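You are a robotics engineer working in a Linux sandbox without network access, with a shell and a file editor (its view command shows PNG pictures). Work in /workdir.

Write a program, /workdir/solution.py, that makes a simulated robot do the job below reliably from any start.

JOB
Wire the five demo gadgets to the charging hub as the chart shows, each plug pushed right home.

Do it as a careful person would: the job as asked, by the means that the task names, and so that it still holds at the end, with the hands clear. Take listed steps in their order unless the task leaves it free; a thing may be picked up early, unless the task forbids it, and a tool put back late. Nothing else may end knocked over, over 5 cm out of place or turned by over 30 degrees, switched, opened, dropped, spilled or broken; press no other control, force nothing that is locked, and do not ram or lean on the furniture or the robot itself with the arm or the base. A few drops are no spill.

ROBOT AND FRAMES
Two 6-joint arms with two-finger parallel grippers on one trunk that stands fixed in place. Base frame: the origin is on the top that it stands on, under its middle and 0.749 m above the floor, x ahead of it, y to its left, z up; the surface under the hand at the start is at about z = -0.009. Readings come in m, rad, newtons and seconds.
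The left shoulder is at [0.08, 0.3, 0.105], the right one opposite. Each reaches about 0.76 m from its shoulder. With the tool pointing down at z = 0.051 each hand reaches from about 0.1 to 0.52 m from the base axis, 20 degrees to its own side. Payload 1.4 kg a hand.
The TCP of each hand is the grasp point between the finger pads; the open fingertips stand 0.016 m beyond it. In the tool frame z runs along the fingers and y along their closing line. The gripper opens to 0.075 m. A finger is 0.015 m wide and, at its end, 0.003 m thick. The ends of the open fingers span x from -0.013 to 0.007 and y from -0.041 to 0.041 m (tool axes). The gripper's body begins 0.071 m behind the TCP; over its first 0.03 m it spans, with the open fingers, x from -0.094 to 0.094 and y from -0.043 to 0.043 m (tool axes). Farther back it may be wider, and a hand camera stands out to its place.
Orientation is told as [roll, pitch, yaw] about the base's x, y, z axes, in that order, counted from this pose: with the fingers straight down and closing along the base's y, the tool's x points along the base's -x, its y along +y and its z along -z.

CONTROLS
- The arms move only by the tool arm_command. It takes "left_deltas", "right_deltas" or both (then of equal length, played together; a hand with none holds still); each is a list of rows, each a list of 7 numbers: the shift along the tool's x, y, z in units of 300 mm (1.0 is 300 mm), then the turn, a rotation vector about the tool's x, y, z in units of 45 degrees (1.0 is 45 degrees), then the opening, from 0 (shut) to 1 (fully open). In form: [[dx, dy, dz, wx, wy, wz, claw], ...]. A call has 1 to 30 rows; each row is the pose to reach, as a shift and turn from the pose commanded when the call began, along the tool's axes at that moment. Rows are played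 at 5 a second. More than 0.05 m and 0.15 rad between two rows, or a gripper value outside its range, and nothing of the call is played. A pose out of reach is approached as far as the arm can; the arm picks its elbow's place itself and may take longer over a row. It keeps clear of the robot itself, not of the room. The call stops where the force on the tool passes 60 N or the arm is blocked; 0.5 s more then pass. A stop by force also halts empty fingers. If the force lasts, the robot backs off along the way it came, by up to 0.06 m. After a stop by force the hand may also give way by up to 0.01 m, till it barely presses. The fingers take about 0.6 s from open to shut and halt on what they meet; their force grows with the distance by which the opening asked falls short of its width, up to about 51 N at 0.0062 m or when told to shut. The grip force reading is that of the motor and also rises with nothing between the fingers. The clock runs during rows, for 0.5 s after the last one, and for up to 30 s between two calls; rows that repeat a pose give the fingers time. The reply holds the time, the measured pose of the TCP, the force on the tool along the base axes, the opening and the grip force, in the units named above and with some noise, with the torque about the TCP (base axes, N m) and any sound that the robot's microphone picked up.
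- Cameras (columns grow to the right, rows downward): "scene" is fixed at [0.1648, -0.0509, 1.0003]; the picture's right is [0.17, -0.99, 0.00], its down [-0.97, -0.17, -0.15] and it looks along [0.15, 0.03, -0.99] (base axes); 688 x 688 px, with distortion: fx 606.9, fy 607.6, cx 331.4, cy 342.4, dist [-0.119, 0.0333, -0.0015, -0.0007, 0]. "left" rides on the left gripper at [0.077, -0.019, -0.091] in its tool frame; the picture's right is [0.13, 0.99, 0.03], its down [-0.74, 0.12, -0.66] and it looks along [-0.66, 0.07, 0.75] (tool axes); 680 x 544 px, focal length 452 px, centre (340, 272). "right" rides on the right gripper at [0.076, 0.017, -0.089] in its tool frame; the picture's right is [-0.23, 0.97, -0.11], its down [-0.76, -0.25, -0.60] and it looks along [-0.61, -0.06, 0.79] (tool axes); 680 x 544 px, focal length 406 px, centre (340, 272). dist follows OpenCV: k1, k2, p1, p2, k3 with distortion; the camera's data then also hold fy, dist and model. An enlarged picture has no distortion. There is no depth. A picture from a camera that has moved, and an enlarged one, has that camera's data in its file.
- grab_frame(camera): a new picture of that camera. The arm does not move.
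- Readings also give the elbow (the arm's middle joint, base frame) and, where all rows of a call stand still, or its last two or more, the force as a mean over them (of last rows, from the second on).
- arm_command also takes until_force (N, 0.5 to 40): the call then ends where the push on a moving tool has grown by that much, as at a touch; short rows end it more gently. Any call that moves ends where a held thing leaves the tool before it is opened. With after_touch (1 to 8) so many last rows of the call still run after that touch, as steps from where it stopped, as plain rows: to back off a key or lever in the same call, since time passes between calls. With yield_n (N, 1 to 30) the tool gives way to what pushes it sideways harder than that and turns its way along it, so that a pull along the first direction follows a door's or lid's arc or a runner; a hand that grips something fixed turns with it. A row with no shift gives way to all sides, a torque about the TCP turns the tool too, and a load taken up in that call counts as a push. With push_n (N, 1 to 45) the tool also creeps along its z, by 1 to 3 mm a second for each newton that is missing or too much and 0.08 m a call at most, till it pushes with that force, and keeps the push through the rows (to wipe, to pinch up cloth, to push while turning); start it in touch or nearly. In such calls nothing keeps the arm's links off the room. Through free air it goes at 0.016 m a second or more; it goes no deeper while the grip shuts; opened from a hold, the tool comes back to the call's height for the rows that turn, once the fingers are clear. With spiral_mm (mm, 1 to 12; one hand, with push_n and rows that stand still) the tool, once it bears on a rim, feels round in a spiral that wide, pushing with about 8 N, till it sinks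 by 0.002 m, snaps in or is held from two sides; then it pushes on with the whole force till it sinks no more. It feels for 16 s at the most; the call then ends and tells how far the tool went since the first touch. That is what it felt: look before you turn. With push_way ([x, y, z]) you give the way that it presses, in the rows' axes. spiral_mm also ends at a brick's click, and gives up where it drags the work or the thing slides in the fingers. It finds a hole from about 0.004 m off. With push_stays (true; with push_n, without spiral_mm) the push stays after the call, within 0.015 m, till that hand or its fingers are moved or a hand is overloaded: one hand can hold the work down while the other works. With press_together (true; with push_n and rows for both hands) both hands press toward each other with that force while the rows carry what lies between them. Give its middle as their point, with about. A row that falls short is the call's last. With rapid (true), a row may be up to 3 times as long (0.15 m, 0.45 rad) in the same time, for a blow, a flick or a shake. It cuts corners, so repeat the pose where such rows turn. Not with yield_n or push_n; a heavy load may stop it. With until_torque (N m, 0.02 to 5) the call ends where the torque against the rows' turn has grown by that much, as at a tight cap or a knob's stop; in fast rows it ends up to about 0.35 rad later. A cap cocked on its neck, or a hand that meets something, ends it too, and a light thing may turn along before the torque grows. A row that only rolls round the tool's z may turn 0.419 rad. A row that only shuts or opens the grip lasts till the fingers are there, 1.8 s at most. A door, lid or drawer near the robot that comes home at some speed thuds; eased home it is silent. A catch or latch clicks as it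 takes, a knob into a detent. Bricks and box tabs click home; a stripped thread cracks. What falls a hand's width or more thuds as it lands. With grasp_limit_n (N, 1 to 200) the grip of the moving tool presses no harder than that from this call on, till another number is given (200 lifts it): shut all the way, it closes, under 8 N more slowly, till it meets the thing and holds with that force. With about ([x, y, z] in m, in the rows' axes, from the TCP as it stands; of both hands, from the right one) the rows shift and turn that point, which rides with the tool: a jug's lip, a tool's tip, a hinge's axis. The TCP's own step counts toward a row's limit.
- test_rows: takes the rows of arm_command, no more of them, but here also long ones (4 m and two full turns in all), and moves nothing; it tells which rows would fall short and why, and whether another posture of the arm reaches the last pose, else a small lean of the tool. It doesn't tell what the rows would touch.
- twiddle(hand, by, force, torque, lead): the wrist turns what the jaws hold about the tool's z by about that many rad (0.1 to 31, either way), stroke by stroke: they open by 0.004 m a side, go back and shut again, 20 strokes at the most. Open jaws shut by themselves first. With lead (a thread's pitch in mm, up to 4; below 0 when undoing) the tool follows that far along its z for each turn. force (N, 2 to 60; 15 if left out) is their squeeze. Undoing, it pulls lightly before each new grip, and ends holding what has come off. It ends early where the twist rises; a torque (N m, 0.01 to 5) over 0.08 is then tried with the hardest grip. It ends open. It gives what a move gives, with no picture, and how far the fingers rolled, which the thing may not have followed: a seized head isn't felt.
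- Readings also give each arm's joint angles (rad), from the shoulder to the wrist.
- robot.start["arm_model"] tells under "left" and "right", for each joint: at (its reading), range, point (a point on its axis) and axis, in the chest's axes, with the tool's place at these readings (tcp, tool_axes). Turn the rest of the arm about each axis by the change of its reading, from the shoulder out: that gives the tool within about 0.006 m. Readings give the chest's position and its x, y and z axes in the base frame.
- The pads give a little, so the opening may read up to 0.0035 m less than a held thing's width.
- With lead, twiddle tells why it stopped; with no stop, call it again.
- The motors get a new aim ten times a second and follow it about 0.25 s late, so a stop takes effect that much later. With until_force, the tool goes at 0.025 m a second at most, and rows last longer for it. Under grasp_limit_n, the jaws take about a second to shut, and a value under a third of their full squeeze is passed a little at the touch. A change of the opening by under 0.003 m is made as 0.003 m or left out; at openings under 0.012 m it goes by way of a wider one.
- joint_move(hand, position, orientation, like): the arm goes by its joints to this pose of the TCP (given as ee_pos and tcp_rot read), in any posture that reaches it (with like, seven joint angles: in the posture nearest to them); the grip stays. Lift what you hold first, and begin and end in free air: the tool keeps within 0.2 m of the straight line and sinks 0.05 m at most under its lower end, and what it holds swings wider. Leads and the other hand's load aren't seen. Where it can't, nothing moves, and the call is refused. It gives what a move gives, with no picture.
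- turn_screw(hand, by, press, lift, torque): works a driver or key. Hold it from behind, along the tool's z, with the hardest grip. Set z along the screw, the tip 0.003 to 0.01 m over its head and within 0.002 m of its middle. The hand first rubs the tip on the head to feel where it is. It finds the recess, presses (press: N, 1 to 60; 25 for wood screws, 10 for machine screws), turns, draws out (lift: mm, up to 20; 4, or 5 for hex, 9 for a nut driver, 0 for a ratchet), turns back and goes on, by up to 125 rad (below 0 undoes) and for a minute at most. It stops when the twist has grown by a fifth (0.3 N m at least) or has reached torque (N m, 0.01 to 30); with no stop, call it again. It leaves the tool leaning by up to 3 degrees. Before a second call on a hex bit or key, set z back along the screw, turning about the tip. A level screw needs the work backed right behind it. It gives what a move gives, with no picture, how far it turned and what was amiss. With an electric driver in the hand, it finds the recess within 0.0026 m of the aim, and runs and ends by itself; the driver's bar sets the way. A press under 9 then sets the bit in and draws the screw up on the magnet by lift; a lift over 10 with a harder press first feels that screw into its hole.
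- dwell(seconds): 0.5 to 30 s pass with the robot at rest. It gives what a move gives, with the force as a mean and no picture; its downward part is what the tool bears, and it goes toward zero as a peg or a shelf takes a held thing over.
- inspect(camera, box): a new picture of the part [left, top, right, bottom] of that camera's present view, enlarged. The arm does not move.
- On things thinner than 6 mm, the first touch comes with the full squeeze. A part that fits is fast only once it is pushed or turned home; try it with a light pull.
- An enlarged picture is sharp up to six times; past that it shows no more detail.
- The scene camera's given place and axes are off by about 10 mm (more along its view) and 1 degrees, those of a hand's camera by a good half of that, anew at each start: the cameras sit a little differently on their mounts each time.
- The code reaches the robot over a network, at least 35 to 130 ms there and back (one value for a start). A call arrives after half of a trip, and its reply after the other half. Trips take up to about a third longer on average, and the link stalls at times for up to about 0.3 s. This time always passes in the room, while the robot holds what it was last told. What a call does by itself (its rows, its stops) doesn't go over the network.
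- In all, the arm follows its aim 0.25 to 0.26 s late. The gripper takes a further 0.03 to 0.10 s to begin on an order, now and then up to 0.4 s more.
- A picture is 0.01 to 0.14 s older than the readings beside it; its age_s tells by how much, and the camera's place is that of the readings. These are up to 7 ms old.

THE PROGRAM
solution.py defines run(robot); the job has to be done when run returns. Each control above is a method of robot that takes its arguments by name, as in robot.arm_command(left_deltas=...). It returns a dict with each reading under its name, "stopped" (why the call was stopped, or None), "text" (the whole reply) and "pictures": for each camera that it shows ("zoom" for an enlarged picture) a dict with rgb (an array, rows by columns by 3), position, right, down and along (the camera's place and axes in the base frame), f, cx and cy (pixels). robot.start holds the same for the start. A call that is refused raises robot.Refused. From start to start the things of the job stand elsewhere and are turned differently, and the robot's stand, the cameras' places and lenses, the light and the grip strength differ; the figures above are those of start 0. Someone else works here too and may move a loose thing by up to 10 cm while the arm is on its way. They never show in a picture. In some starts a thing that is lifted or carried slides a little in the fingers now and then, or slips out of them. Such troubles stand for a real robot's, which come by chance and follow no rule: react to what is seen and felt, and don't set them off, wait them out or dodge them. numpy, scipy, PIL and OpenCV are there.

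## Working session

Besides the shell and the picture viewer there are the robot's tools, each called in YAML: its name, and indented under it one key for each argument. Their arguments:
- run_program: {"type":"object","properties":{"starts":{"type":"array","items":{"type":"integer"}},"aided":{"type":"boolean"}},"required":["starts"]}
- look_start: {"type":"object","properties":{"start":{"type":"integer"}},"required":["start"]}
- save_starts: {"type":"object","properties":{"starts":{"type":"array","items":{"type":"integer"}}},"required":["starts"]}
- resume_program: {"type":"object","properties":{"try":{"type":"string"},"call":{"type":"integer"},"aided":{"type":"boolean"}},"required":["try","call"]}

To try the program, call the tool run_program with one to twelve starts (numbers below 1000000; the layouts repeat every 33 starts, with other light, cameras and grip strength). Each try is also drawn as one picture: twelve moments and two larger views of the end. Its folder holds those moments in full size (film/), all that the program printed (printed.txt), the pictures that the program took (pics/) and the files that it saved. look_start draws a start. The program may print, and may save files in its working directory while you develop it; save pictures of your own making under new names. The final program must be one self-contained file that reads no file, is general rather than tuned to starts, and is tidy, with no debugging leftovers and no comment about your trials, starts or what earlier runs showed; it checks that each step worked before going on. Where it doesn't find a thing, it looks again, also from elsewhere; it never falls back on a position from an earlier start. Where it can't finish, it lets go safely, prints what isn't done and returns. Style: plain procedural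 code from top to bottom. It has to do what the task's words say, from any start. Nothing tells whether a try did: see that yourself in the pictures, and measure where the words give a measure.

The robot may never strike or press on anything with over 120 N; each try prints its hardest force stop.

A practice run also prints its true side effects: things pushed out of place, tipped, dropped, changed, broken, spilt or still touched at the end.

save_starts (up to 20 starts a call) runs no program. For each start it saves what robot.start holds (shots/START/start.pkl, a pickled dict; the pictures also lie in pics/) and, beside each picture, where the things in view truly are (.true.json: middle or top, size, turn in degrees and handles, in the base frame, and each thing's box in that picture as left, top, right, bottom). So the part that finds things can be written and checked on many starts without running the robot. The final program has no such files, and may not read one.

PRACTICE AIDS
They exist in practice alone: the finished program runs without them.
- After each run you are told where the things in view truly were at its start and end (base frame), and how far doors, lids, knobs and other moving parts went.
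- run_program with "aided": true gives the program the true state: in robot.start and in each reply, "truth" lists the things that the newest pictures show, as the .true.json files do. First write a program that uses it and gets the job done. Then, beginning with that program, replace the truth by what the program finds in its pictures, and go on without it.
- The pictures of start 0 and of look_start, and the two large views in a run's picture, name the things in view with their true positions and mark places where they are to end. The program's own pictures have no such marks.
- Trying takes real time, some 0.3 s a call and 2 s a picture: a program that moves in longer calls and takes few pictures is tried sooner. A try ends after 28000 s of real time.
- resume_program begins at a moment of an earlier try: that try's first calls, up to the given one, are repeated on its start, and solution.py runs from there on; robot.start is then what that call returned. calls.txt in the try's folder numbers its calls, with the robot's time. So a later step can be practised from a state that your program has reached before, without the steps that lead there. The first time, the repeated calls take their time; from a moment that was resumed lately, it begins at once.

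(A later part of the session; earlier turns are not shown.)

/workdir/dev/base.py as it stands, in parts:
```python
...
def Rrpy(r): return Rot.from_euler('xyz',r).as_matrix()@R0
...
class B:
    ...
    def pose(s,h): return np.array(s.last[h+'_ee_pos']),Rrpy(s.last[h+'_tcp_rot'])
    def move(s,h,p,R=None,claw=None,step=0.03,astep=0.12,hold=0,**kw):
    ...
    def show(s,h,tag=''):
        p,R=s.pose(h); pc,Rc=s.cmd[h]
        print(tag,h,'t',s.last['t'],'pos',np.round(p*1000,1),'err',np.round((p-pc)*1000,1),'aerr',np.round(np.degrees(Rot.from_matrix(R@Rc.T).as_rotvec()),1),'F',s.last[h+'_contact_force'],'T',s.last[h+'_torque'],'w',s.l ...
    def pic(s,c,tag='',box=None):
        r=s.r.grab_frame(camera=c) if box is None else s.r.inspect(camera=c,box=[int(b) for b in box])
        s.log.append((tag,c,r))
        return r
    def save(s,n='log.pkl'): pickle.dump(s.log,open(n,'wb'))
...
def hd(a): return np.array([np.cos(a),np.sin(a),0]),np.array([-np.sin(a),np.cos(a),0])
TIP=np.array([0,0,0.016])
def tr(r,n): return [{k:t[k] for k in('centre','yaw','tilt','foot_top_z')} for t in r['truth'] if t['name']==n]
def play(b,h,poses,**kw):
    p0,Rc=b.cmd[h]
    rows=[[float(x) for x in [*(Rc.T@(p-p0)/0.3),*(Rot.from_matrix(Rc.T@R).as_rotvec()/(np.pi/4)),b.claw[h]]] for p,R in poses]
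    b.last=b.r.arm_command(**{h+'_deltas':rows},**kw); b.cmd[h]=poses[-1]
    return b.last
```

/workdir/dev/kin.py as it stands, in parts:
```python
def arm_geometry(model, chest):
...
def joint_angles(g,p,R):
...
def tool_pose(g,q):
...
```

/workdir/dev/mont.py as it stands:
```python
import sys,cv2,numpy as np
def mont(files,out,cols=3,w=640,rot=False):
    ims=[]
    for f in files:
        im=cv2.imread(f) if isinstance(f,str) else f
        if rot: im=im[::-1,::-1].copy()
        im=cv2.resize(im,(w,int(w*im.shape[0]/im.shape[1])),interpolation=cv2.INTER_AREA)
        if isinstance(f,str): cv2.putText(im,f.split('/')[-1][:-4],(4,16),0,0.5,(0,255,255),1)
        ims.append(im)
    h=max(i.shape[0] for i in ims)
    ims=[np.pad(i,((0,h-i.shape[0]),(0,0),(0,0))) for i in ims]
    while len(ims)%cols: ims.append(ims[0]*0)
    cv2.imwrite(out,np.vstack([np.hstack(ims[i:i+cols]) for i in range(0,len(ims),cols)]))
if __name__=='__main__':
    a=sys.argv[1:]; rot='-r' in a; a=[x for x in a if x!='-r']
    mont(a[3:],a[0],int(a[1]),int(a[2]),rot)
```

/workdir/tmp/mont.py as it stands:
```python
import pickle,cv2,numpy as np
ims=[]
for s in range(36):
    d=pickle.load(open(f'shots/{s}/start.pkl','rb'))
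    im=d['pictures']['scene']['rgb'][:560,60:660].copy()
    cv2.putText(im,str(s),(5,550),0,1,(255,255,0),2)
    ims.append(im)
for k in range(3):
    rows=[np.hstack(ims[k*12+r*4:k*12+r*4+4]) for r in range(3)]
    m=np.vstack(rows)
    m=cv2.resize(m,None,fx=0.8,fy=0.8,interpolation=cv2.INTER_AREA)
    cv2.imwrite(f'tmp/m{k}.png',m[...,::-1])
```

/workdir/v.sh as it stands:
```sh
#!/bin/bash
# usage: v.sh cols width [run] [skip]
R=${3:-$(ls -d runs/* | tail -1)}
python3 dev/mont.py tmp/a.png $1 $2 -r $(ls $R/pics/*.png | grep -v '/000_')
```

run_program:
  starts: [0,1,3]
  aided: true

```text
start 0: the program ran to its end; ended at 134 s after 64 calls; force stops 0; side effects: none; picture: runs/009_start0/film.png
truly, at the start (base frame, m): yellow lead middle [0.343, 0.026, -0.004]; yellow large plug middle [0.343, 0.194, -0.005], turned 17.0 degrees; yellow round plug middle [0.333, -0.146, -0.003], turned 174.0 degrees; red lead middle [0.172, 0.006, -0.007]; red large plug middle [0.109, 0.152, -0.005], turned 47.0 degrees; red small plug middle [0.19, -0.16, -0.005], turned -168.0 degrees; green lead middle [0.374, -0.079, -0.007]; green large plug middle [0.354, 0.091, -0.005], turned 7.0 degrees; green round plug middle [0.394, -0.25, -0.003], turned -173.0 degrees; blue lead middle [0.279, -0.005, -0.006]; blue large plug middle [0.289, 0.164, -0.005], turned -5.0 degrees; blue small plug middle [0.318, -0.164, -0.005], turned -151.0 degrees; purple lead middle [0.266, 0.082, -0.007]; purple large plug middle [0.328, 0.239, -0.005], turned -20.0 degrees; purple small plug middle [0.198, -0.073, -0.005], turned 154.0 degrees; camera module middle [0.477, -0.416, 0.006], turned -80.0 degrees
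truly, at the end (base frame, m): yellow lead middle [0.343, 0.026, -0.004]; yellow large plug middle [0.343, 0.194, -0.005], turned 17.0 degrees; yellow round plug middle [0.333, -0.146, -0.003], turned 174.0 degrees; red lead middle [0.172, 0.006, -0.007]; red large plug middle [0.109, 0.152, -0.005], turned 47.0 degrees; green lead middle [0.374, -0.079, -0.007]; green large plug middle [0.354, 0.091, -0.005], turned 7.0 degrees; green round plug middle [0.394, -0.25, -0.003], turned -173.0 degrees; blue lead middle [0.279, -0.005, -0.006]; blue large plug middle [0.289, 0.164, -0.005], turned -5.0 degrees; blue small plug middle [0.318, -0.164, -0.005], turned -151.0 degrees; purple lead middle [0.266, 0.082, -0.007]; purple large plug middle [0.328, 0.239, -0.005], turned -20.0 degrees; purple small plug middle [0.198, -0.073, -0.005], turned 154.0 degrees; wiring chart middle [0.607, 0.08, 0.21], turned -82.0 degrees; camera module middle [0.477, -0.416, 0.006], turned -80.0 degrees
inv mean [-0.39 -0.22 -0.38] sd [0.73 0.74 0.86]
dither mean [-0.72 -0.48 -0.55] sd [0.45 0.46 0.6 ]
dither2 mean [-0.67 -0.35 -0.74] sd [0.3  0.43 0.59]
onesided mean [-0.93 -0.1  -0.63] sd [0.44 0.42 0.77]
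[0.3, -0.0571, 0.0896] [0.002, -0.609, -0.002] [0.93, 0.026, 0.0, 1.983, 0.737, 2.047, 0.834]
[0.3, -0.0571, 0.0896] [0.002, -0.609, -0.002] [0.93, 0.026, 0.0, 1.983, 0.737, 2.047, 0.834]
[0.3, -0.0571, 0.0896] [0.002, -0.609, -0.002] [0.93, 0.026, 0.0, 1.983, 0.737, 2.047, 0.834]
[0.3, -0.0571, 0.0896] [0.002, -0.609, -0.002] [0.93, 0.026, 0.0, 1.983, 0.737, 2.047, 0.834]
[0.3, -0.0571, 0.0896] [0.002, -0.609, -0.002] [0.93, 0.026, 0.0, 1.983, 0.737, 2.047, 0.834]
[0.3, -0.0571, 0.0896] [0.002, -0.609, -0.002] [0.93, 0.026, 0.0, 1.983, 0.737, 2.047, 0.834]

start 1: the program ran to its end; ended at 131 s after 64 calls; force stops 0; side effects: none; picture: runs/009_start1/film.png
truly, at the start (base frame, m): yellow lead middle [0.32, 0.073, -0.006]; yellow large plug middle [0.384, 0.231, -0.004], turned -22.0 degrees; yellow round plug middle [0.254, -0.088, -0.002], turned 158.0 degrees; red lead middle [0.193, -0.077, -0.005]; red large plug middle [0.181, 0.088, -0.004], turned 16.0 degrees; red small plug middle [0.248, -0.218, -0.004], turned -128.0 degrees; green lead middle [0.348, -0.045, -0.006]; green large plug middle [0.363, 0.12, -0.004], turned 8.0 degrees; green round plug middle [0.35, -0.214, -0.002], turned 168.0 degrees; blue lead middle [0.227, -0.002, -0.006]; blue large plug middle [0.199, 0.166, -0.004], turned 9.0 degrees; blue small plug middle [0.254, -0.171, -0.004], turned -171.0 degrees; purple lead middle [0.195, 0.0, -0.005]; purple large plug middle [0.272, 0.15, -0.004], turned -39.0 degrees; purple small plug middle [0.136, -0.16, -0.004], turned 155.0 degrees; wiring chart middle [0.594, -0.046, 0.208], turned -99.0 degrees
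truly, at the end (base frame, m): yellow lead middle [0.32, 0.073, -0.006]; yellow large plug middle [0.384, 0.231, -0.004], turned -22.0 degrees; red lead middle [0.193, -0.077, -0.005]; red large plug middle [0.181, 0.088, -0.004], turned 16.0 degrees; green lead middle [0.348, -0.045, -0.006]; green large plug middle [0.363, 0.12, -0.004], turned 8.0 degrees; green round plug middle [0.35, -0.214, -0.002], turned 168.0 degrees; blue lead middle [0.227, -0.002, -0.006]; blue large plug middle [0.199, 0.166, -0.004], turned 9.0 degrees; purple lead middle [0.195, 0.0, -0.005]; purple large plug middle [0.272, 0.15, -0.004], turned -39.0 degrees; purple small plug middle [0.136, -0.16, -0.004], turned 155.0 degrees; wiring chart middle [0.594, -0.046, 0.208], turned -99.0 degrees; camera module middle [0.32, -0.395, 0.006], turned -100.0 degrees; front cover middle [0.182, -0.383, 0.002], turned -129.0 degrees; loudspeaker middle [0.31, -0.454, 0.006], turned -100.0 degrees
inv mean [-0.35  0.07 -0.57] sd [0.66 0.84 0.86]
dither mean [-0.95 -0.66 -1.33] sd [0.51 0.66 0.63]
dither2 mean [-0.66 -0.58 -0.56] sd [0.8  0.46 0.51]
onesided mean [-1.12 -0.48 -1.22] sd [0.59 0.67 0.82]
[0.2992, -0.0582, 0.0886] [-0.007, -0.606, 0.003] [0.93, 0.028, 0.0, 1.983, 0.744, 2.047, 0.834]
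[0.2992, -0.0582, 0.0886] [-0.007, -0.606, 0.003] [0.93, 0.028, 0.0, 1.983, 0.744, 2.047, 0.834]
[0.2992, -0.0582, 0.0886] [-0.007, -0.606, 0.003] [0.93, 0.028, 0.0, 1.983, 0.744, 2.047, 0.834]
[0.2992, -0.0582, 0.0886] [-0.007, -0.606, 0.003] [0.93, 0.028, 0.0, 1.983, 0.744, 2.047, 0.834]
[0.2992, -0.0582, 0.0886] [-0.007, -0.606, 0.003] [0.93, 0.028, 0.0, 1.983, 0.744, 2.047, 0.834]
[0.2992, -0.0583, 0.0886] [-0.007, -0.606, 0.003] [0.93, 0.028, 0.0, 1.983, 0.744, 2.047, 0.834]

start 3: the program ran to its end; ended at 135 s after 64 calls; force stops 0; side effects: none; picture: runs/009_start3/film.png
truly, at the start (base frame, m): yellow lead middle [0.302, 0.147, -0.003]; yellow large plug middle [0.361, 0.306, -0.003], turned -11.0 degrees; yellow round plug middle [0.267, -0.012, -0.001], turned -167.0 degrees; red lead middle [0.129, -0.074, -0.005]; red large plug middle [0.133, 0.095, -0.003], turned -3.0 degrees; red small plug middle [0.111, -0.241, -0.003], turned 162.0 degrees; green lead middle [0.289, -0.074, -0.005]; green large plug middle [0.313, 0.096, -0.003], turned -12.0 degrees; green round plug middle [0.28, -0.246, -0.002], turned 178.0 degrees; blue lead middle [0.315, 0.065, -0.005]; blue large plug middle [0.273, 0.212, -0.002], turned 56.0 degrees; blue small plug middle [0.29, -0.101, -0.003], turned 174.0 degrees; purple lead middle [0.161, 0.011, -0.005]; purple large plug middle [0.156, 0.183, -0.003], turned 2.0 degrees; purple small plug middle [0.166, -0.159, -0.003], turned -179.0 degrees; camera module middle [0.306, -0.405, 0.008], turned -95.0 degrees
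truly, at the end (base frame, m): yellow lead middle [0.302, 0.147, -0.003]; yellow large plug middle [0.361, 0.306, -0.003], turned -11.0 degrees; yellow round plug middle [0.267, -0.012, -0.001], turned -167.0 degrees; red lead middle [0.129, -0.074, -0.005]; red large plug middle [0.133, 0.095, -0.003], turned -3.0 degrees; red small plug middle [0.111, -0.241, -0.003], turned 162.0 degrees; green lead middle [0.289, -0.074, -0.005]; green large plug middle [0.313, 0.096, -0.003], turned -12.0 degrees; green round plug middle [0.28, -0.246, -0.002], turned 178.0 degrees; blue lead middle [0.315, 0.065, -0.005]; blue large plug middle [0.273, 0.212, -0.002], turned 56.0 degrees; blue small plug middle [0.29, -0.101, -0.003], turned 174.0 degrees; purple lead middle [0.161, 0.011, -0.005]; purple large plug middle [0.156, 0.183, -0.003], turned 2.0 degrees; purple small plug middle [0.166, -0.159, -0.003], turned -179.0 degrees; wiring chart middle [0.556, -0.035, 0.233], turned -96.0 degrees
inv mean [-0.03 -0.29 -0.97] sd [0.67 0.65 0.78]
dither mean [-0.18 -0.3  -1.12] sd [0.47 0.38 0.48]
dither2 mean [ 0.01  0.1  -0.71] sd [0.33 0.56 0.65]
onesided mean [-0.47 -0.53 -1.44] sd [0.58 0.59 0.95]
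[0.3013, -0.0567, 0.0894] [-0.002, -0.609, 0.0] [0.929, 0.031, 0.0, 1.977, 0.738, 2.049, 0.833]
[0.3013, -0.0567, 0.0894] [-0.002, -0.609, 0.0] [0.929, 0.031, 0.0, 1.977, 0.738, 2.049, 0.833]
[0.3013, -0.0567, 0.0894] [-0.002, -0.609, 0.0] [0.929, 0.031, 0.0, 1.977, 0.738, 2.049, 0.833]
[0.3013, -0.0567, 0.0894] [-0.002, -0.609, 0.0] [0.929, 0.031, 0.0, 1.977, 0.738, 2.049, 0.833]
[0.3013, -0.0567, 0.0894] [-0.002, -0.609, 0.0] [0.929, 0.031, 0.0, 1.977, 0.738, 2.049, 0.833]
[0.3013, -0.0567, 0.0894] [-0.002, -0.609, 0.0] [0.929, 0.031, 0.0, 1.977, 0.738, 2.049, 0.833]
```

```bash
cd /workdir; cat >> dev/kin.py <<'E'
DB=np.array([3.5,9,0,6,3.5,7,5])*1e-3
def fine(b,h,T,R,n=4,tol=0.0005,v=False):
    g=b.G[h]; off=getattr(b,'off',np.zeros(3))
    if np.linalg.norm(T-b.cmd[h][0])>0.02 or np.linalg.norm(R-b.cmd[h][1])>0.08: b.move(h,T+off,R)
    for i in range(n):
        qd=joint_angles(g,T+off,R)
        play(b,h,[tool_pose(g,qd+DB*a) for a in (1.6,-1.4,1.25,-1.1,1.0,-.9,.8,-.6,0)])
        e=T-b.pose(h)[0]
        if v: print('  fine',np.round(e*1000,1))
        if np.linalg.norm(e)<tol: break
        off=off+e*(1 if np.linalg.norm(e)>0.002 else 0.5)
    b.off=off
def setup(robot):
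    b=B(robot); b.G={h:arm_geometry(ARM[h],np.array([0,0,0.105])) for h in('left','right')}
    return b
E
python3 -c "
import pickle
print('ARM=',pickle.load(open('shots/0/start.pkl','rb'))['arm_model'])" >> dev/kin.py
cat > dev/e4.py <<'E'
def run(robot):
    b=setup(robot); h='right'
    R=Rrpy([0,-np.radians(35),np.radians(85)]); f,l=hd(np.radians(85))
    P=np.array([0.2825,0.155,0.025])
    b.move('left',[0.30,0.42,0.15],Rrpy([0,-0.3,0]))
    b.move(h,[0.28,-0.2,0.13],Rrpy([0,-0.4,0.3]),claw=0.28)
    b.move(h,P+[0,0,.04],R)
    fine(b,h,P,R,v=True)
    Z=[220,170,420,330]
    b.pic(h,'',Z)
    b.move(h,b.cmd[h][0]+[0,0,-0.020],step=0.004,hold=2); b.show(h)
    b.pic(h,'',Z)
    b.move(h,b.cmd[h][0],claw=0,hold=2); b.show(h)
    r=b.pic(h,'',Z); print(tr(r,'blue large plug'))
    b.move(h,b.cmd[h][0]+[0,0,0.08],step=0.01,hold=2); b.show(h)
    r=b.pic(h,'',Z); print(tr(r,'blue large plug'))
    R=Rrpy([0,-np.radians(35),np.radians(10)])
    b.move(h,[0.31,-0.04,0.06],R,step=0.02,hold=2); b.show(h)
    r=b.pic(h); print(tr(r,'blue large plug'))
    fine(b,h,np.array([0.325,-0.04,0.032]),R,v=True); b.show(h)
    r=b.pic(h); print(tr(r,'blue large plug'))
    r=b.pic(h,'',Z); print(tr(r,'blue large plug'))
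    b.pic('scene','',[260,220,460,420])
    b.save()
E
cat dev/base.py dev/kin.py dev/e4.py > solution.py
```

```text
(no output)
```

run_program:
  starts: [0]
  aided: true

```text
start 0: the program ran to its end; ended at 36 s after 24 calls; force stops 0; side effects: cd blue lead a is still touched; picture: runs/010_start0/film.png
truly, at the start (base frame, m): yellow lead middle [0.343, 0.026, -0.004]; yellow large plug middle [0.343, 0.194, -0.005], turned 17.0 degrees; yellow round plug middle [0.333, -0.146, -0.003], turned 174.0 degrees; red lead middle [0.172, 0.006, -0.007]; red large plug middle [0.109, 0.152, -0.005], turned 47.0 degrees; red small plug middle [0.19, -0.16, -0.005], turned -168.0 degrees; green lead middle [0.374, -0.079, -0.007]; green large plug middle [0.354, 0.091, -0.005], turned 7.0 degrees; green round plug middle [0.394, -0.25, -0.003], turned -173.0 degrees; blue lead middle [0.279, -0.005, -0.006]; blue large plug middle [0.289, 0.164, -0.005], turned -5.0 degrees; blue small plug middle [0.318, -0.164, -0.005], turned -151.0 degrees; purple lead middle [0.266, 0.082, -0.007]; purple large plug middle [0.328, 0.239, -0.005], turned -20.0 degrees; purple small plug middle [0.198, -0.073, -0.005], turned 154.0 degrees; camera module middle [0.477, -0.416, 0.006], turned -80.0 degrees
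truly, at the end (base frame, m): yellow lead middle [0.343, 0.026, -0.004]; yellow large plug middle [0.343, 0.194, -0.005], turned 17.0 degrees; yellow round plug middle [0.333, -0.146, -0.003], turned 174.0 degrees; red lead middle [0.172, 0.006, -0.007]; red large plug middle [0.109, 0.152, -0.005], turned 47.0 degrees; green lead middle [0.374, -0.079, -0.007]; green large plug middle [0.354, 0.091, -0.005], turned 7.0 degrees; green round plug middle [0.394, -0.25, -0.003], turned -173.0 degrees; blue lead middle [0.245, -0.127, -0.001]; blue large plug middle [0.335, -0.043, 0.013], turned -80.0 degrees; blue small plug middle [0.325, -0.21, -0.005], turned -99.0 degrees; purple lead middle [0.266, 0.084, -0.007]; purple large plug middle [0.329, 0.24, -0.005], turned -20.0 degrees; purple small plug middle [0.199, -0.071, -0.005], turned 154.0 degrees; wiring chart middle [0.607, 0.08, 0.21], turned -82.0 degrees; camera module middle [0.477, -0.416, 0.006], turned -80.0 degrees
  fine [-0.3  0.2 -0.4]
  fine [0.3 0.4 0.7]
  fine [0.4 0.7 0.8]
  fine [ 1.1 -0.1  1. ]
 right t 19.6 pos [283.3 159.6  18.7] err [ 0.6  3.9 13.1] aerr [ 1.1 -0.5  0. ] F [0.0, -0.4, 1.4] T [-0.05, -0.04, -0.03] w 0.0209 0.2 stop None
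 right t 21.1 pos [283.4 160.2  18.3] err [ 0.7  4.5 12.7] aerr [ 1.2 -0.6  0.1] F [-0.3, 0.1, 0.9] T [-0.03, 0.0, 0.02] w 0.0143 51.2 stop None
[{'centre': [0.289, 0.164, -0.005], 'yaw': -6.0, 'tilt': 88, 'foot_top_z': [-0.009, 0.0]}]
 right t 23.9 pos [281.2 154.3  74.9] err [ -1.5  -1.4 -10.7] aerr [-1.   0.6  0.1] F [0.1, -0.1, -0.7] T [0.06, 0.0, 0.02] w 0.0143 50.6 stop None
[{'centre': [0.286, 0.159, 0.051], 'yaw': -6.0, 'tilt': 86, 'foot_top_z': [0.045, 0.056]}]
 right t 27.2 pos [309.7 -35.7  58.9] err [-0.3  4.3 -1.1] aerr [0.2 0.3 0.9] F [0.6, 2.3, 0.0] T [0.03, 0.0, 0.02] w 0.0141 51.3 stop None
[{'centre': [0.319, -0.038, 0.04], 'yaw': -79.0, 'tilt': 88, 'foot_top_z': [0.035, 0.045]}]
  fine [1.4 0.1 1. ]
  fine [-0.1  0.  -1. ]
  fine [-0.1 -0.2  0. ]
 right t 35.6 pos [325.1 -39.8  32. ] err [-1.3 -0.4 -1. ] aerr [-0.1  0.3 -0. ] F [-0.4, 1.2, -0.1] T [0.0, 0.01, -0.03] w 0.0141 51.1 stop None
[{'centre': [0.335, -0.043, 0.013], 'yaw': -80.0, 'tilt': 88, 'foot_top_z': [0.008, 0.018]}]
[{'centre': [0.335, -0.043, 0.013], 'yaw': -80.0, 'tilt': 88, 'foot_top_z': [0.008, 0.018]}]
```

```bash
cd /workdir; ./v.sh 4 480
```

```text
(no output)
```

View /workdir/tmp/a.png

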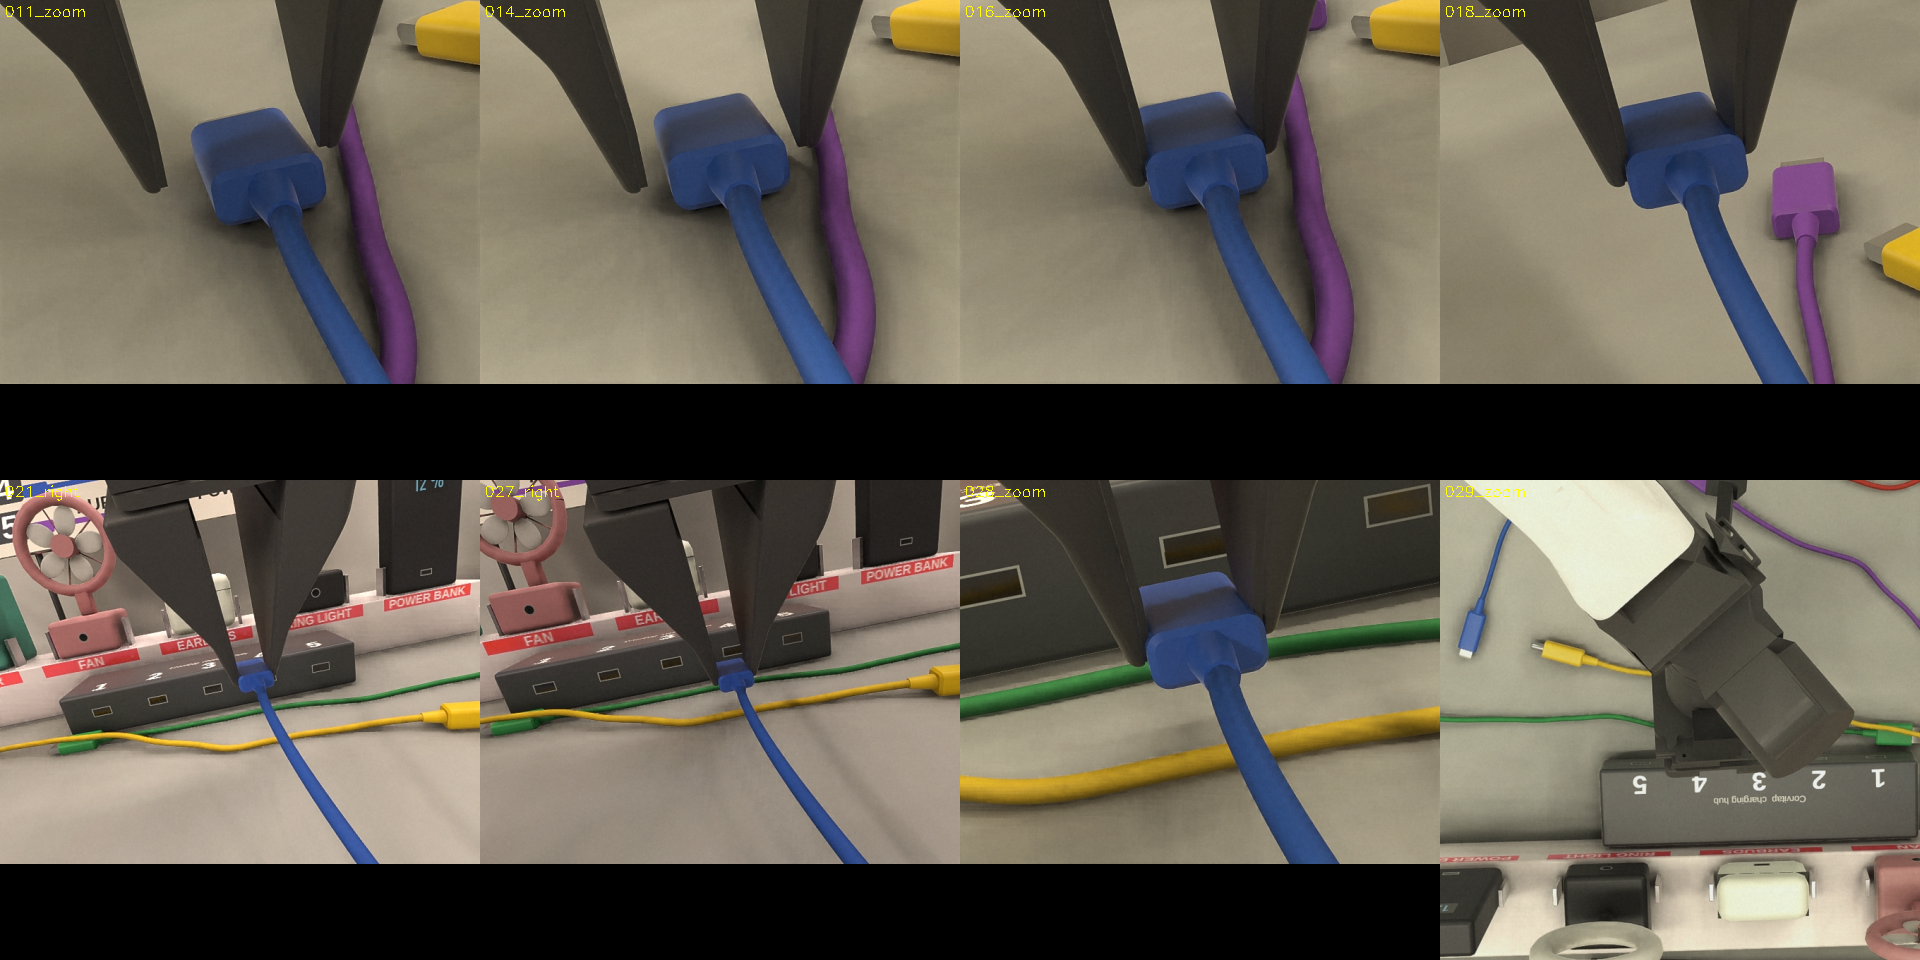

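```bash
cd /workdir; cat >> dev/base.py <<'E'
def proj(c,p):
    v=np.array(p)-c['position']; z=v@c['along']; return np.stack([c['cx']+c['f']*(v@c['right'])/z,c['cy']+c['f']*(v@c['down'])/z],-1)
def onplane(c,uv,z):
    d=c['along']+c['right']*(uv[0]-c['cx'])/c['f']+c['down']*(uv[1]-c['cy'])/c['f']; return c['position']+d*(z-c['position'][2])/d[2]
E
python3 - <<'E'
exec(open('dev/base.py').read())
L=pickle.load(open('runs/004_start0/log.pkl','rb'))
c=L[1][2]['pictures']['zoom']; k=688/640
for u,v in ((724,454),(836,451),(948,448),(1061,445),(1173,441)): print(onplane(c,((u-640)*k,v*k),0.008).round(4))
print('green body',onplane(c,((690-640)*k,495*k),-0.001).round(4), 'true ~ .354,.091')
for u,v in ((646,445),(1250,428),(1246,285),(645,299)): print('top',onplane(c,((u-640)*k,v*k),0.023).round(4))
print('ear',onplane(c,((942-640)*k,248*k),0.055).round(4),onplane(c,((1238-640)*k,241*k),0.055).round(4))
E
cat > dev/e7.py <<'E'
def run(robot):
    b=setup(robot); h='right'; b.claw[h]=0
    R=Rrpy([0,-np.radians(33.5),np.radians(10)]); f,l=hd(np.radians(10)); Z=[220,170,420,330]
    P=np.array([0.325,-0.04,0.028])+f*0.02
    fine(b,h,P,R,v=True); b.show(h)
    r=b.pic(h,'',Z); print(tr(r,'blue large plug'))
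    for k in range(6):
        b.move(h,b.cmd[h][0]+f*0.005,step=0.001); b.show(h)
        r=b.pic(h,'',Z); print(tr(r,'blue large plug'))
    b.save()
E
cat dev/base.py dev/kin.py dev/e7.py > solution.py
```

```text
[0.3626 0.0731 0.008 ]
[0.3706 0.0327 0.008 ]
[ 0.3786 -0.0077  0.008 ]
[ 0.3867 -0.0485  0.008 ]
[ 0.3951 -0.0888  0.008 ]
green body [ 0.347   0.0838 -0.001 ] true ~ .354,.091
top [0.3581 0.0996 0.023 ]
top [ 0.401 -0.115  0.023]
top [ 0.4536 -0.1054  0.023 ]
top [0.4116 0.1101 0.023 ]
ear [0.4394 0.0045 0.055 ] [ 0.4595 -0.0984  0.055 ]
```

resume_program:
  try: "010_start0"
  call: 24
  aided: true

```text
start 0: the program ran to its end; ended at 50 s after 15 calls; force stops 0; side effects: cd blue lead a is still touched; picture: runs/011_start0/film.png
truly, at the start (base frame, m): yellow lead middle [0.343, 0.026, -0.004]; yellow large plug middle [0.343, 0.194, -0.005], turned 17.0 degrees; yellow round plug middle [0.333, -0.146, -0.003], turned 174.0 degrees; red lead middle [0.172, 0.006, -0.007]; red large plug middle [0.109, 0.152, -0.005], turned 47.0 degrees; red small plug middle [0.19, -0.16, -0.005], turned -168.0 degrees; green lead middle [0.374, -0.079, -0.007]; green large plug middle [0.354, 0.091, -0.005], turned 7.0 degrees; green round plug middle [0.394, -0.25, -0.003], turned -173.0 degrees; blue lead middle [0.279, -0.005, -0.006]; blue large plug middle [0.289, 0.164, -0.005], turned -5.0 degrees; blue small plug middle [0.318, -0.164, -0.005], turned -151.0 degrees; purple lead middle [0.266, 0.082, -0.007]; purple large plug middle [0.328, 0.239, -0.005], turned -20.0 degrees; purple small plug middle [0.198, -0.073, -0.005], turned 154.0 degrees; camera module middle [0.477, -0.416, 0.006], turned -80.0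 degrees
truly, at the end (base frame, m): yellow lead middle [0.343, 0.026, -0.004]; yellow large plug middle [0.343, 0.194, -0.005], turned 17.0 degrees; yellow round plug middle [0.333, -0.146, -0.003], turned 174.0 degrees; red lead middle [0.172, 0.006, -0.007]; red large plug middle [0.109, 0.152, -0.005], turned 47.0 degrees; red small plug middle [0.19, -0.16, -0.005], turned -168.0 degrees; green lead middle [0.374, -0.079, -0.007]; green large plug middle [0.354, 0.091, -0.005], turned 7.0 degrees; green round plug middle [0.394, -0.25, -0.003], turned -173.0 degrees; blue lead middle [0.264, -0.124, -0.002]; blue large plug middle [0.369, -0.037, 0.005], turned -79.0 degrees; blue small plug middle [0.32, -0.231, -0.005], turned -112.0 degrees; purple lead middle [0.266, 0.084, -0.007]; purple large plug middle [0.329, 0.24, -0.005], turned -20.0 degrees; purple small plug middle [0.199, -0.071, -0.005], turned 154.0 degrees; wiring chart middle [0.607, 0.08, 0.21], turned -82.0 degrees
  fine [ 0.2  0.3 -0.3]
 right t 39.1 pos [344.5 -36.8  28.3] err [-0.2 -0.3  0.3] aerr [ 0.  -0.   0.3] F [-0.4, -0.4, 0.0] T [-0.02, -0.01, 0.01] w 0.0141 51.1 stop None
[{'centre': [0.354, -0.04, 0.009], 'yaw': -80.0, 'tilt': 87, 'foot_top_z': [0.004, 0.015]}]
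 right t 40.8 pos [347.7 -36.1  29.7] err [-1.9 -0.4  1.7] aerr [ 0.2 -0.3  0.1] F [-2.4, -1.6, -1.7] T [0.02, -0.01, 0.0] w 0.0141 51.4 stop None
[{'centre': [0.357, -0.039, 0.011], 'yaw': -80.0, 'tilt': 87, 'foot_top_z': [0.006, 0.016]}]
 right t 42.5 pos [353.2 -35.   30. ] err [-1.3 -0.2  2. ] aerr [ 0.2 -0.4 -0.1] F [-1.4, -2.5, -0.3] T [0.01, -0.02, 0.01] w 0.0141 50.7 stop None
[{'centre': [0.362, -0.038, 0.011], 'yaw': -80.0, 'tilt': 87, 'foot_top_z': [0.006, 0.016]}]
 right t 44.2 pos [358.5 -34.8  30.7] err [-1.  -0.9  2.7] aerr [ 0.2 -0.4 -0.2] F [-1.3, -1.5, 0.1] T [0.01, -0.02, 0.01] w 0.0141 50.8 stop None
[{'centre': [0.368, -0.037, 0.012], 'yaw': -80.0, 'tilt': 87, 'foot_top_z': [0.007, 0.017]}]
 right t 46.0 pos [360.3 -34.   28.8] err [-4.1 -0.9  0.8] aerr [-0.   0.2  0. ] F [-2.5, -2.8, -0.1] T [0.04, -0.06, -0.05] w 0.0141 51.0 stop None
[{'centre': [0.369, -0.036, 0.01], 'yaw': -80.0, 'tilt': 87, 'foot_top_z': [0.005, 0.015]}]
 right t 47.6 pos [361.  -34.5  26.3] err [-8.3 -2.3 -1.7] aerr [-0.4  1.1  0.4] F [-2.9, -1.2, 0.5] T [-0.04, -0.02, -0.02] w 0.0141 50.9 stop None
[{'centre': [0.369, -0.037, 0.007], 'yaw': -79.0, 'tilt': 85, 'foot_top_z': [0.002, 0.013]}]
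 right t 49.4 pos [361.4 -34.4  24.6] err [-12.8  -3.1  -3.4] aerr [-0.9  2.2  0.7] F [-2.9, -2.0, 0.5] T [0.01, 0.02, -0.04] w 0.0141 51.1 stop None
[{'centre': [0.369, -0.037, 0.005], 'yaw': -79.0, 'tilt': 84, 'foot_top_z': [-0.001, 0.012]}]
```

```bash
cd /workdir; ./v.sh 4 400
```

```text
(no output)
```

View /workdir/tmp/a.png

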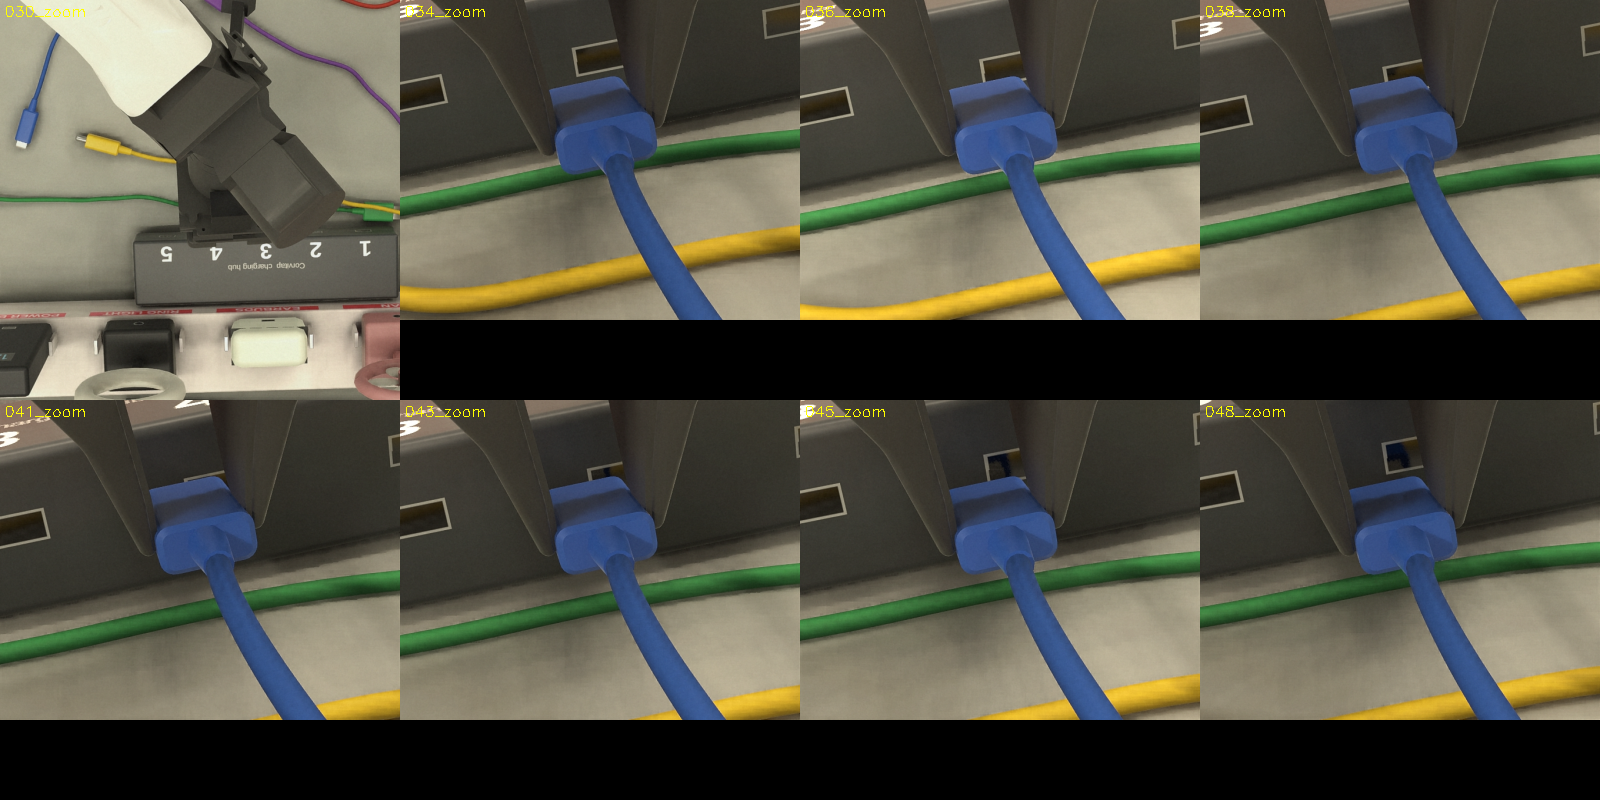

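```bash
cd /workdir; cat >> dev/kin.py <<'E'
def jac(g,q,pt):
    p,R=tool_pose(g,q); J=np.zeros((6,7))
    for j in range(7):
        p2,R2=tool_pose(g,q+1e-5*np.eye(7)[j]); J[:,j]=np.r_[p2+R2@pt-p-R@pt,Rot.from_matrix(R2@R.T).as_rotvec()]/1e-5
    return J
E
cat > dev/e8.py <<'E'
def run(robot):
    b=setup(robot); h='right'; b.claw[h]=0; g=b.G[h]
    R=Rrpy([0,-np.radians(37.5),np.radians(10.5)]); f,l=hd(np.radians(10.5)); Z=[220,170,420,330]
    R_=Rrpy([0,-np.radians(33.5),np.radians(10)])
    pt=TIP+R_.T@(f*0.024+[0,0,0.003])
    tip=np.array([.3585,-.0348,.0307])+R_@pt-l*0.003+[0,0,-0.0008]
    P=tip-R@pt
    fine(b,h,P-f*0.008,R,v=True); b.show(h)
    fine(b,h,P-f*0.002,R,v=True); b.show(h)
    r=b.pic(h,'',Z); print(tr(r,'blue large plug'))
    K=np.array([80,80,1,80,10,10,10.]); D=[]
    for F in (1,2,3,5,7,10,13,16,20,10,0):
        s=(b.pose(h)[0]+b.pose(h)[1]@pt-tip)@f
        q=joint_angles(g,P+b.off+f*s,R); J=jac(g,q,pt); qc=q+J[:3].T@(f*F)/K
        q0=joint_angles(g,*b.cmd[h])
        play(b,h,[tool_pose(g,q0+(qc-q0)*a) for a in (.25,.5,.75,1,1,1,1)]); b.show(h,'F%d'%F)
        qm=joint_angles(g,*b.pose(h)); tau=-jac(g,qm,np.zeros(3)).T@np.r_[b.last[h+'_contact_force'],b.last[h+'_torque']]
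        e=b.pose(h)[0]+b.pose(h)[1]@pt-tip
        print('   tip',np.round([e@f*1e3,e@l*1e3,e[2]*1e3],1),'rot',np.degrees(Rot.from_matrix(b.pose(h)[1]@R.T).as_rotvec()).round(1),'dq',((qc-qm)*1e3).round(0),'tau',tau.round(2),[x for x in b.last['text'].split('\n') if 'ound' in x or 'heard' in x])
        r=b.pic(h,'',Z); print('   ',tr(r,'blue large plug'))
    b.save()
E
cat dev/base.py dev/kin.py dev/e8.py > solution.py
```

```text
(no output)
```

resume_program:
  try: "010_start0"
  call: 24
  aided: true

```text
start 0: the program ran to its end; ended at 79 s after 32 calls; force stops 0; side effects: cd blue lead a is still touched; picture: runs/012_start0/film.png
truly, at the start (base frame, m): yellow lead middle [0.343, 0.026, -0.004]; yellow large plug middle [0.343, 0.194, -0.005], turned 17.0 degrees; yellow round plug middle [0.333, -0.146, -0.003], turned 174.0 degrees; red lead middle [0.172, 0.006, -0.007]; red large plug middle [0.109, 0.152, -0.005], turned 47.0 degrees; red small plug middle [0.19, -0.16, -0.005], turned -168.0 degrees; green lead middle [0.374, -0.079, -0.007]; green large plug middle [0.354, 0.091, -0.005], turned 7.0 degrees; green round plug middle [0.394, -0.25, -0.003], turned -173.0 degrees; blue lead middle [0.279, -0.005, -0.006]; blue large plug middle [0.289, 0.164, -0.005], turned -5.0 degrees; blue small plug middle [0.318, -0.164, -0.005], turned -151.0 degrees; purple lead middle [0.266, 0.082, -0.007]; purple large plug middle [0.328, 0.239, -0.005], turned -20.0 degrees; purple small plug middle [0.198, -0.073, -0.005], turned 154.0 degrees; camera module middle [0.477, -0.416, 0.006], turned -80.0 degrees
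truly, at the end (base frame, m): yellow lead middle [0.343, 0.026, -0.004]; yellow large plug middle [0.343, 0.194, -0.005], turned 17.0 degrees; yellow round plug middle [0.333, -0.146, -0.003], turned 174.0 degrees; red lead middle [0.172, 0.006, -0.007]; red large plug middle [0.109, 0.152, -0.005], turned 47.0 degrees; red small plug middle [0.19, -0.16, -0.005], turned -168.0 degrees; green lead middle [0.374, -0.079, -0.007]; green large plug middle [0.354, 0.091, -0.005], turned 7.0 degrees; green round plug middle [0.394, -0.25, -0.003], turned -173.0 degrees; blue lead middle [0.264, -0.127, -0.003]; blue large plug middle [0.37, -0.041, 0.01], turned -78.0 degrees; blue small plug middle [0.319, -0.232, -0.005], turned -111.0 degrees; purple lead middle [0.266, 0.084, -0.007]; purple large plug middle [0.329, 0.24, -0.005], turned -20.0 degrees; purple small plug middle [0.199, -0.071, -0.005], turned 154.0 degrees; wiring chart middle [0.607, 0.08, 0.21], turned -82.0 degrees
51.   -2.] tau [-1.28 -0.71  0.   -2.32 -1.46  0.53 -0.03] []
    [{'centre': [0.37, -0.041, 0.011], 'yaw': -79.0, 'tilt': 91, 'foot_top_z': [0.006, 0.015]}]
F10 right t 68.7 pos [362.4 -39.3  30.1] err [-48.1 -17.2 -36.7] aerr [-6.5 11.1  4.1] F [-11.2, -3.9, 0.0] T [0.02, 0.08, 0.0] w 0.0141 50.4 stop None
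   tip [ 3.8 -2.   3. ] rot [ 0.3 -0.7 -0.3] dq [ -24.    1.   -0.  -38. -179.   76.   -1.] tau [-1.74 -0.83  0.   -3.55 -2.36  0.72  0.06] []
    [{'centre': [0.37, -0.041, 0.011], 'yaw': -79.0, 'tilt': 91, 'foot_top_z': [0.006, 0.015]}]
F13 right t 70.9 pos [363.  -39.6  30.4] err [-62.2 -20.9 -50.4] aerr [-8.6 14.6  5.5] F [-13.0, -4.0, 0.4] T [0.01, 0.13, -0.01] w 0.0141 50.6 stop None
   tip [ 4.3 -2.5  3.3] rot [ 0.3 -0.7 -0.4] dq [ -32.   -0.   -0.  -50. -237.  100.   -2.] tau [-2.16 -0.82  0.   -3.9  -2.66  0.9   0.05] []
    [{'centre': [0.37, -0.041, 0.011], 'yaw': -79.0, 'tilt': 91, 'foot_top_z': [0.006, 0.015]}]
F16 right t 73.0 pos [363.8 -39.7  30.6] err [-75.1 -23.5 -65. ] aerr [-10.7  18.    6.9] F [-16.9, -5.3, -0.1] T [0.03, 0.18, 0.0] w 0.0141 50.6 stop None
   tip [ 5.1 -2.8  3.5] rot [ 0.2 -0.9 -0.6] dq [ -40.   -3.   -0.  -60. -293.  121.   -3.] tau [-2.79 -1.29  0.   -5.28 -3.52  1.19  0.06] []
    [{'centre': [0.37, -0.041, 0.011], 'yaw': -78.0, 'tilt': 91, 'foot_top_z': [0.006, 0.015]}]
F20 right t 75.1 pos [365.  -40.1  31.1] err [-91.2 -25.9 -85.4] aerr [-13.4  22.3   9.1] F [-19.8, -5.8, 0.0] T [0.05, 0.28, -0.02] w 0.0141 50.7 stop None
   tip [ 6.2 -3.4  4.2] rot [ 0.3 -1.1 -0.5] dq [ -49.   -3.   -0.  -78. -362.  154.   -0.] tau [-3.36 -1.48  0.   -6.09 -4.08  1.47  0.02] []
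    [{'centre': [0.37, -0.041, 0.011], 'yaw': -78.0, 'tilt': 91, 'foot_top_z': [0.006, 0.015]}]
F10 right t 77.2 pos [362.6 -39.4  29.8] err [-51.3 -17.7 -37.2] aerr [-6.7 11.4  4.4] F [-10.8, -3.6, 0.5] T [-0.05, 0.14, -0.03] w 0.0141 51.0 stop None
   tip [ 3.9 -2.   2.5] rot [ 0.1 -0.5 -0. ] dq [ -28.    7.   -0.  -45. -185.   77.    0.] tau [-1.7  -0.7   0.   -3.32 -2.3   0.68  0.06] []
    [{'centre': [0.37, -0.041, 0.011], 'yaw': -78.0, 'tilt': 91, 'foot_top_z': [0.006, 0.015]}]
F0 right t 79.3 pos [360.1 -38.7  28.1] err [-1.7 -0.1  1.2] aerr [-0.1  0.1  0.2] F [-1.6, -1.4, -0.2] T [0.01, 0.01, 0.06] w 0.0141 51.0 stop None
   tip [ 1.5 -0.7  0.5] rot [-0.1  0.1  0.2] dq [-3.  6.  0. -1. -7. -0.  1.] tau [-0.06 -0.24  0.   -0.77 -0.49  0.04  0.09] []
    [{'centre': [0.37, -0.041, 0.01], 'yaw': -78.0, 'tilt': 91, 'foot_top_z': [0.006, 0.014]}]
```

```bash
cd /workdir; ./v.sh 5 320
```

```text
(no output)
```

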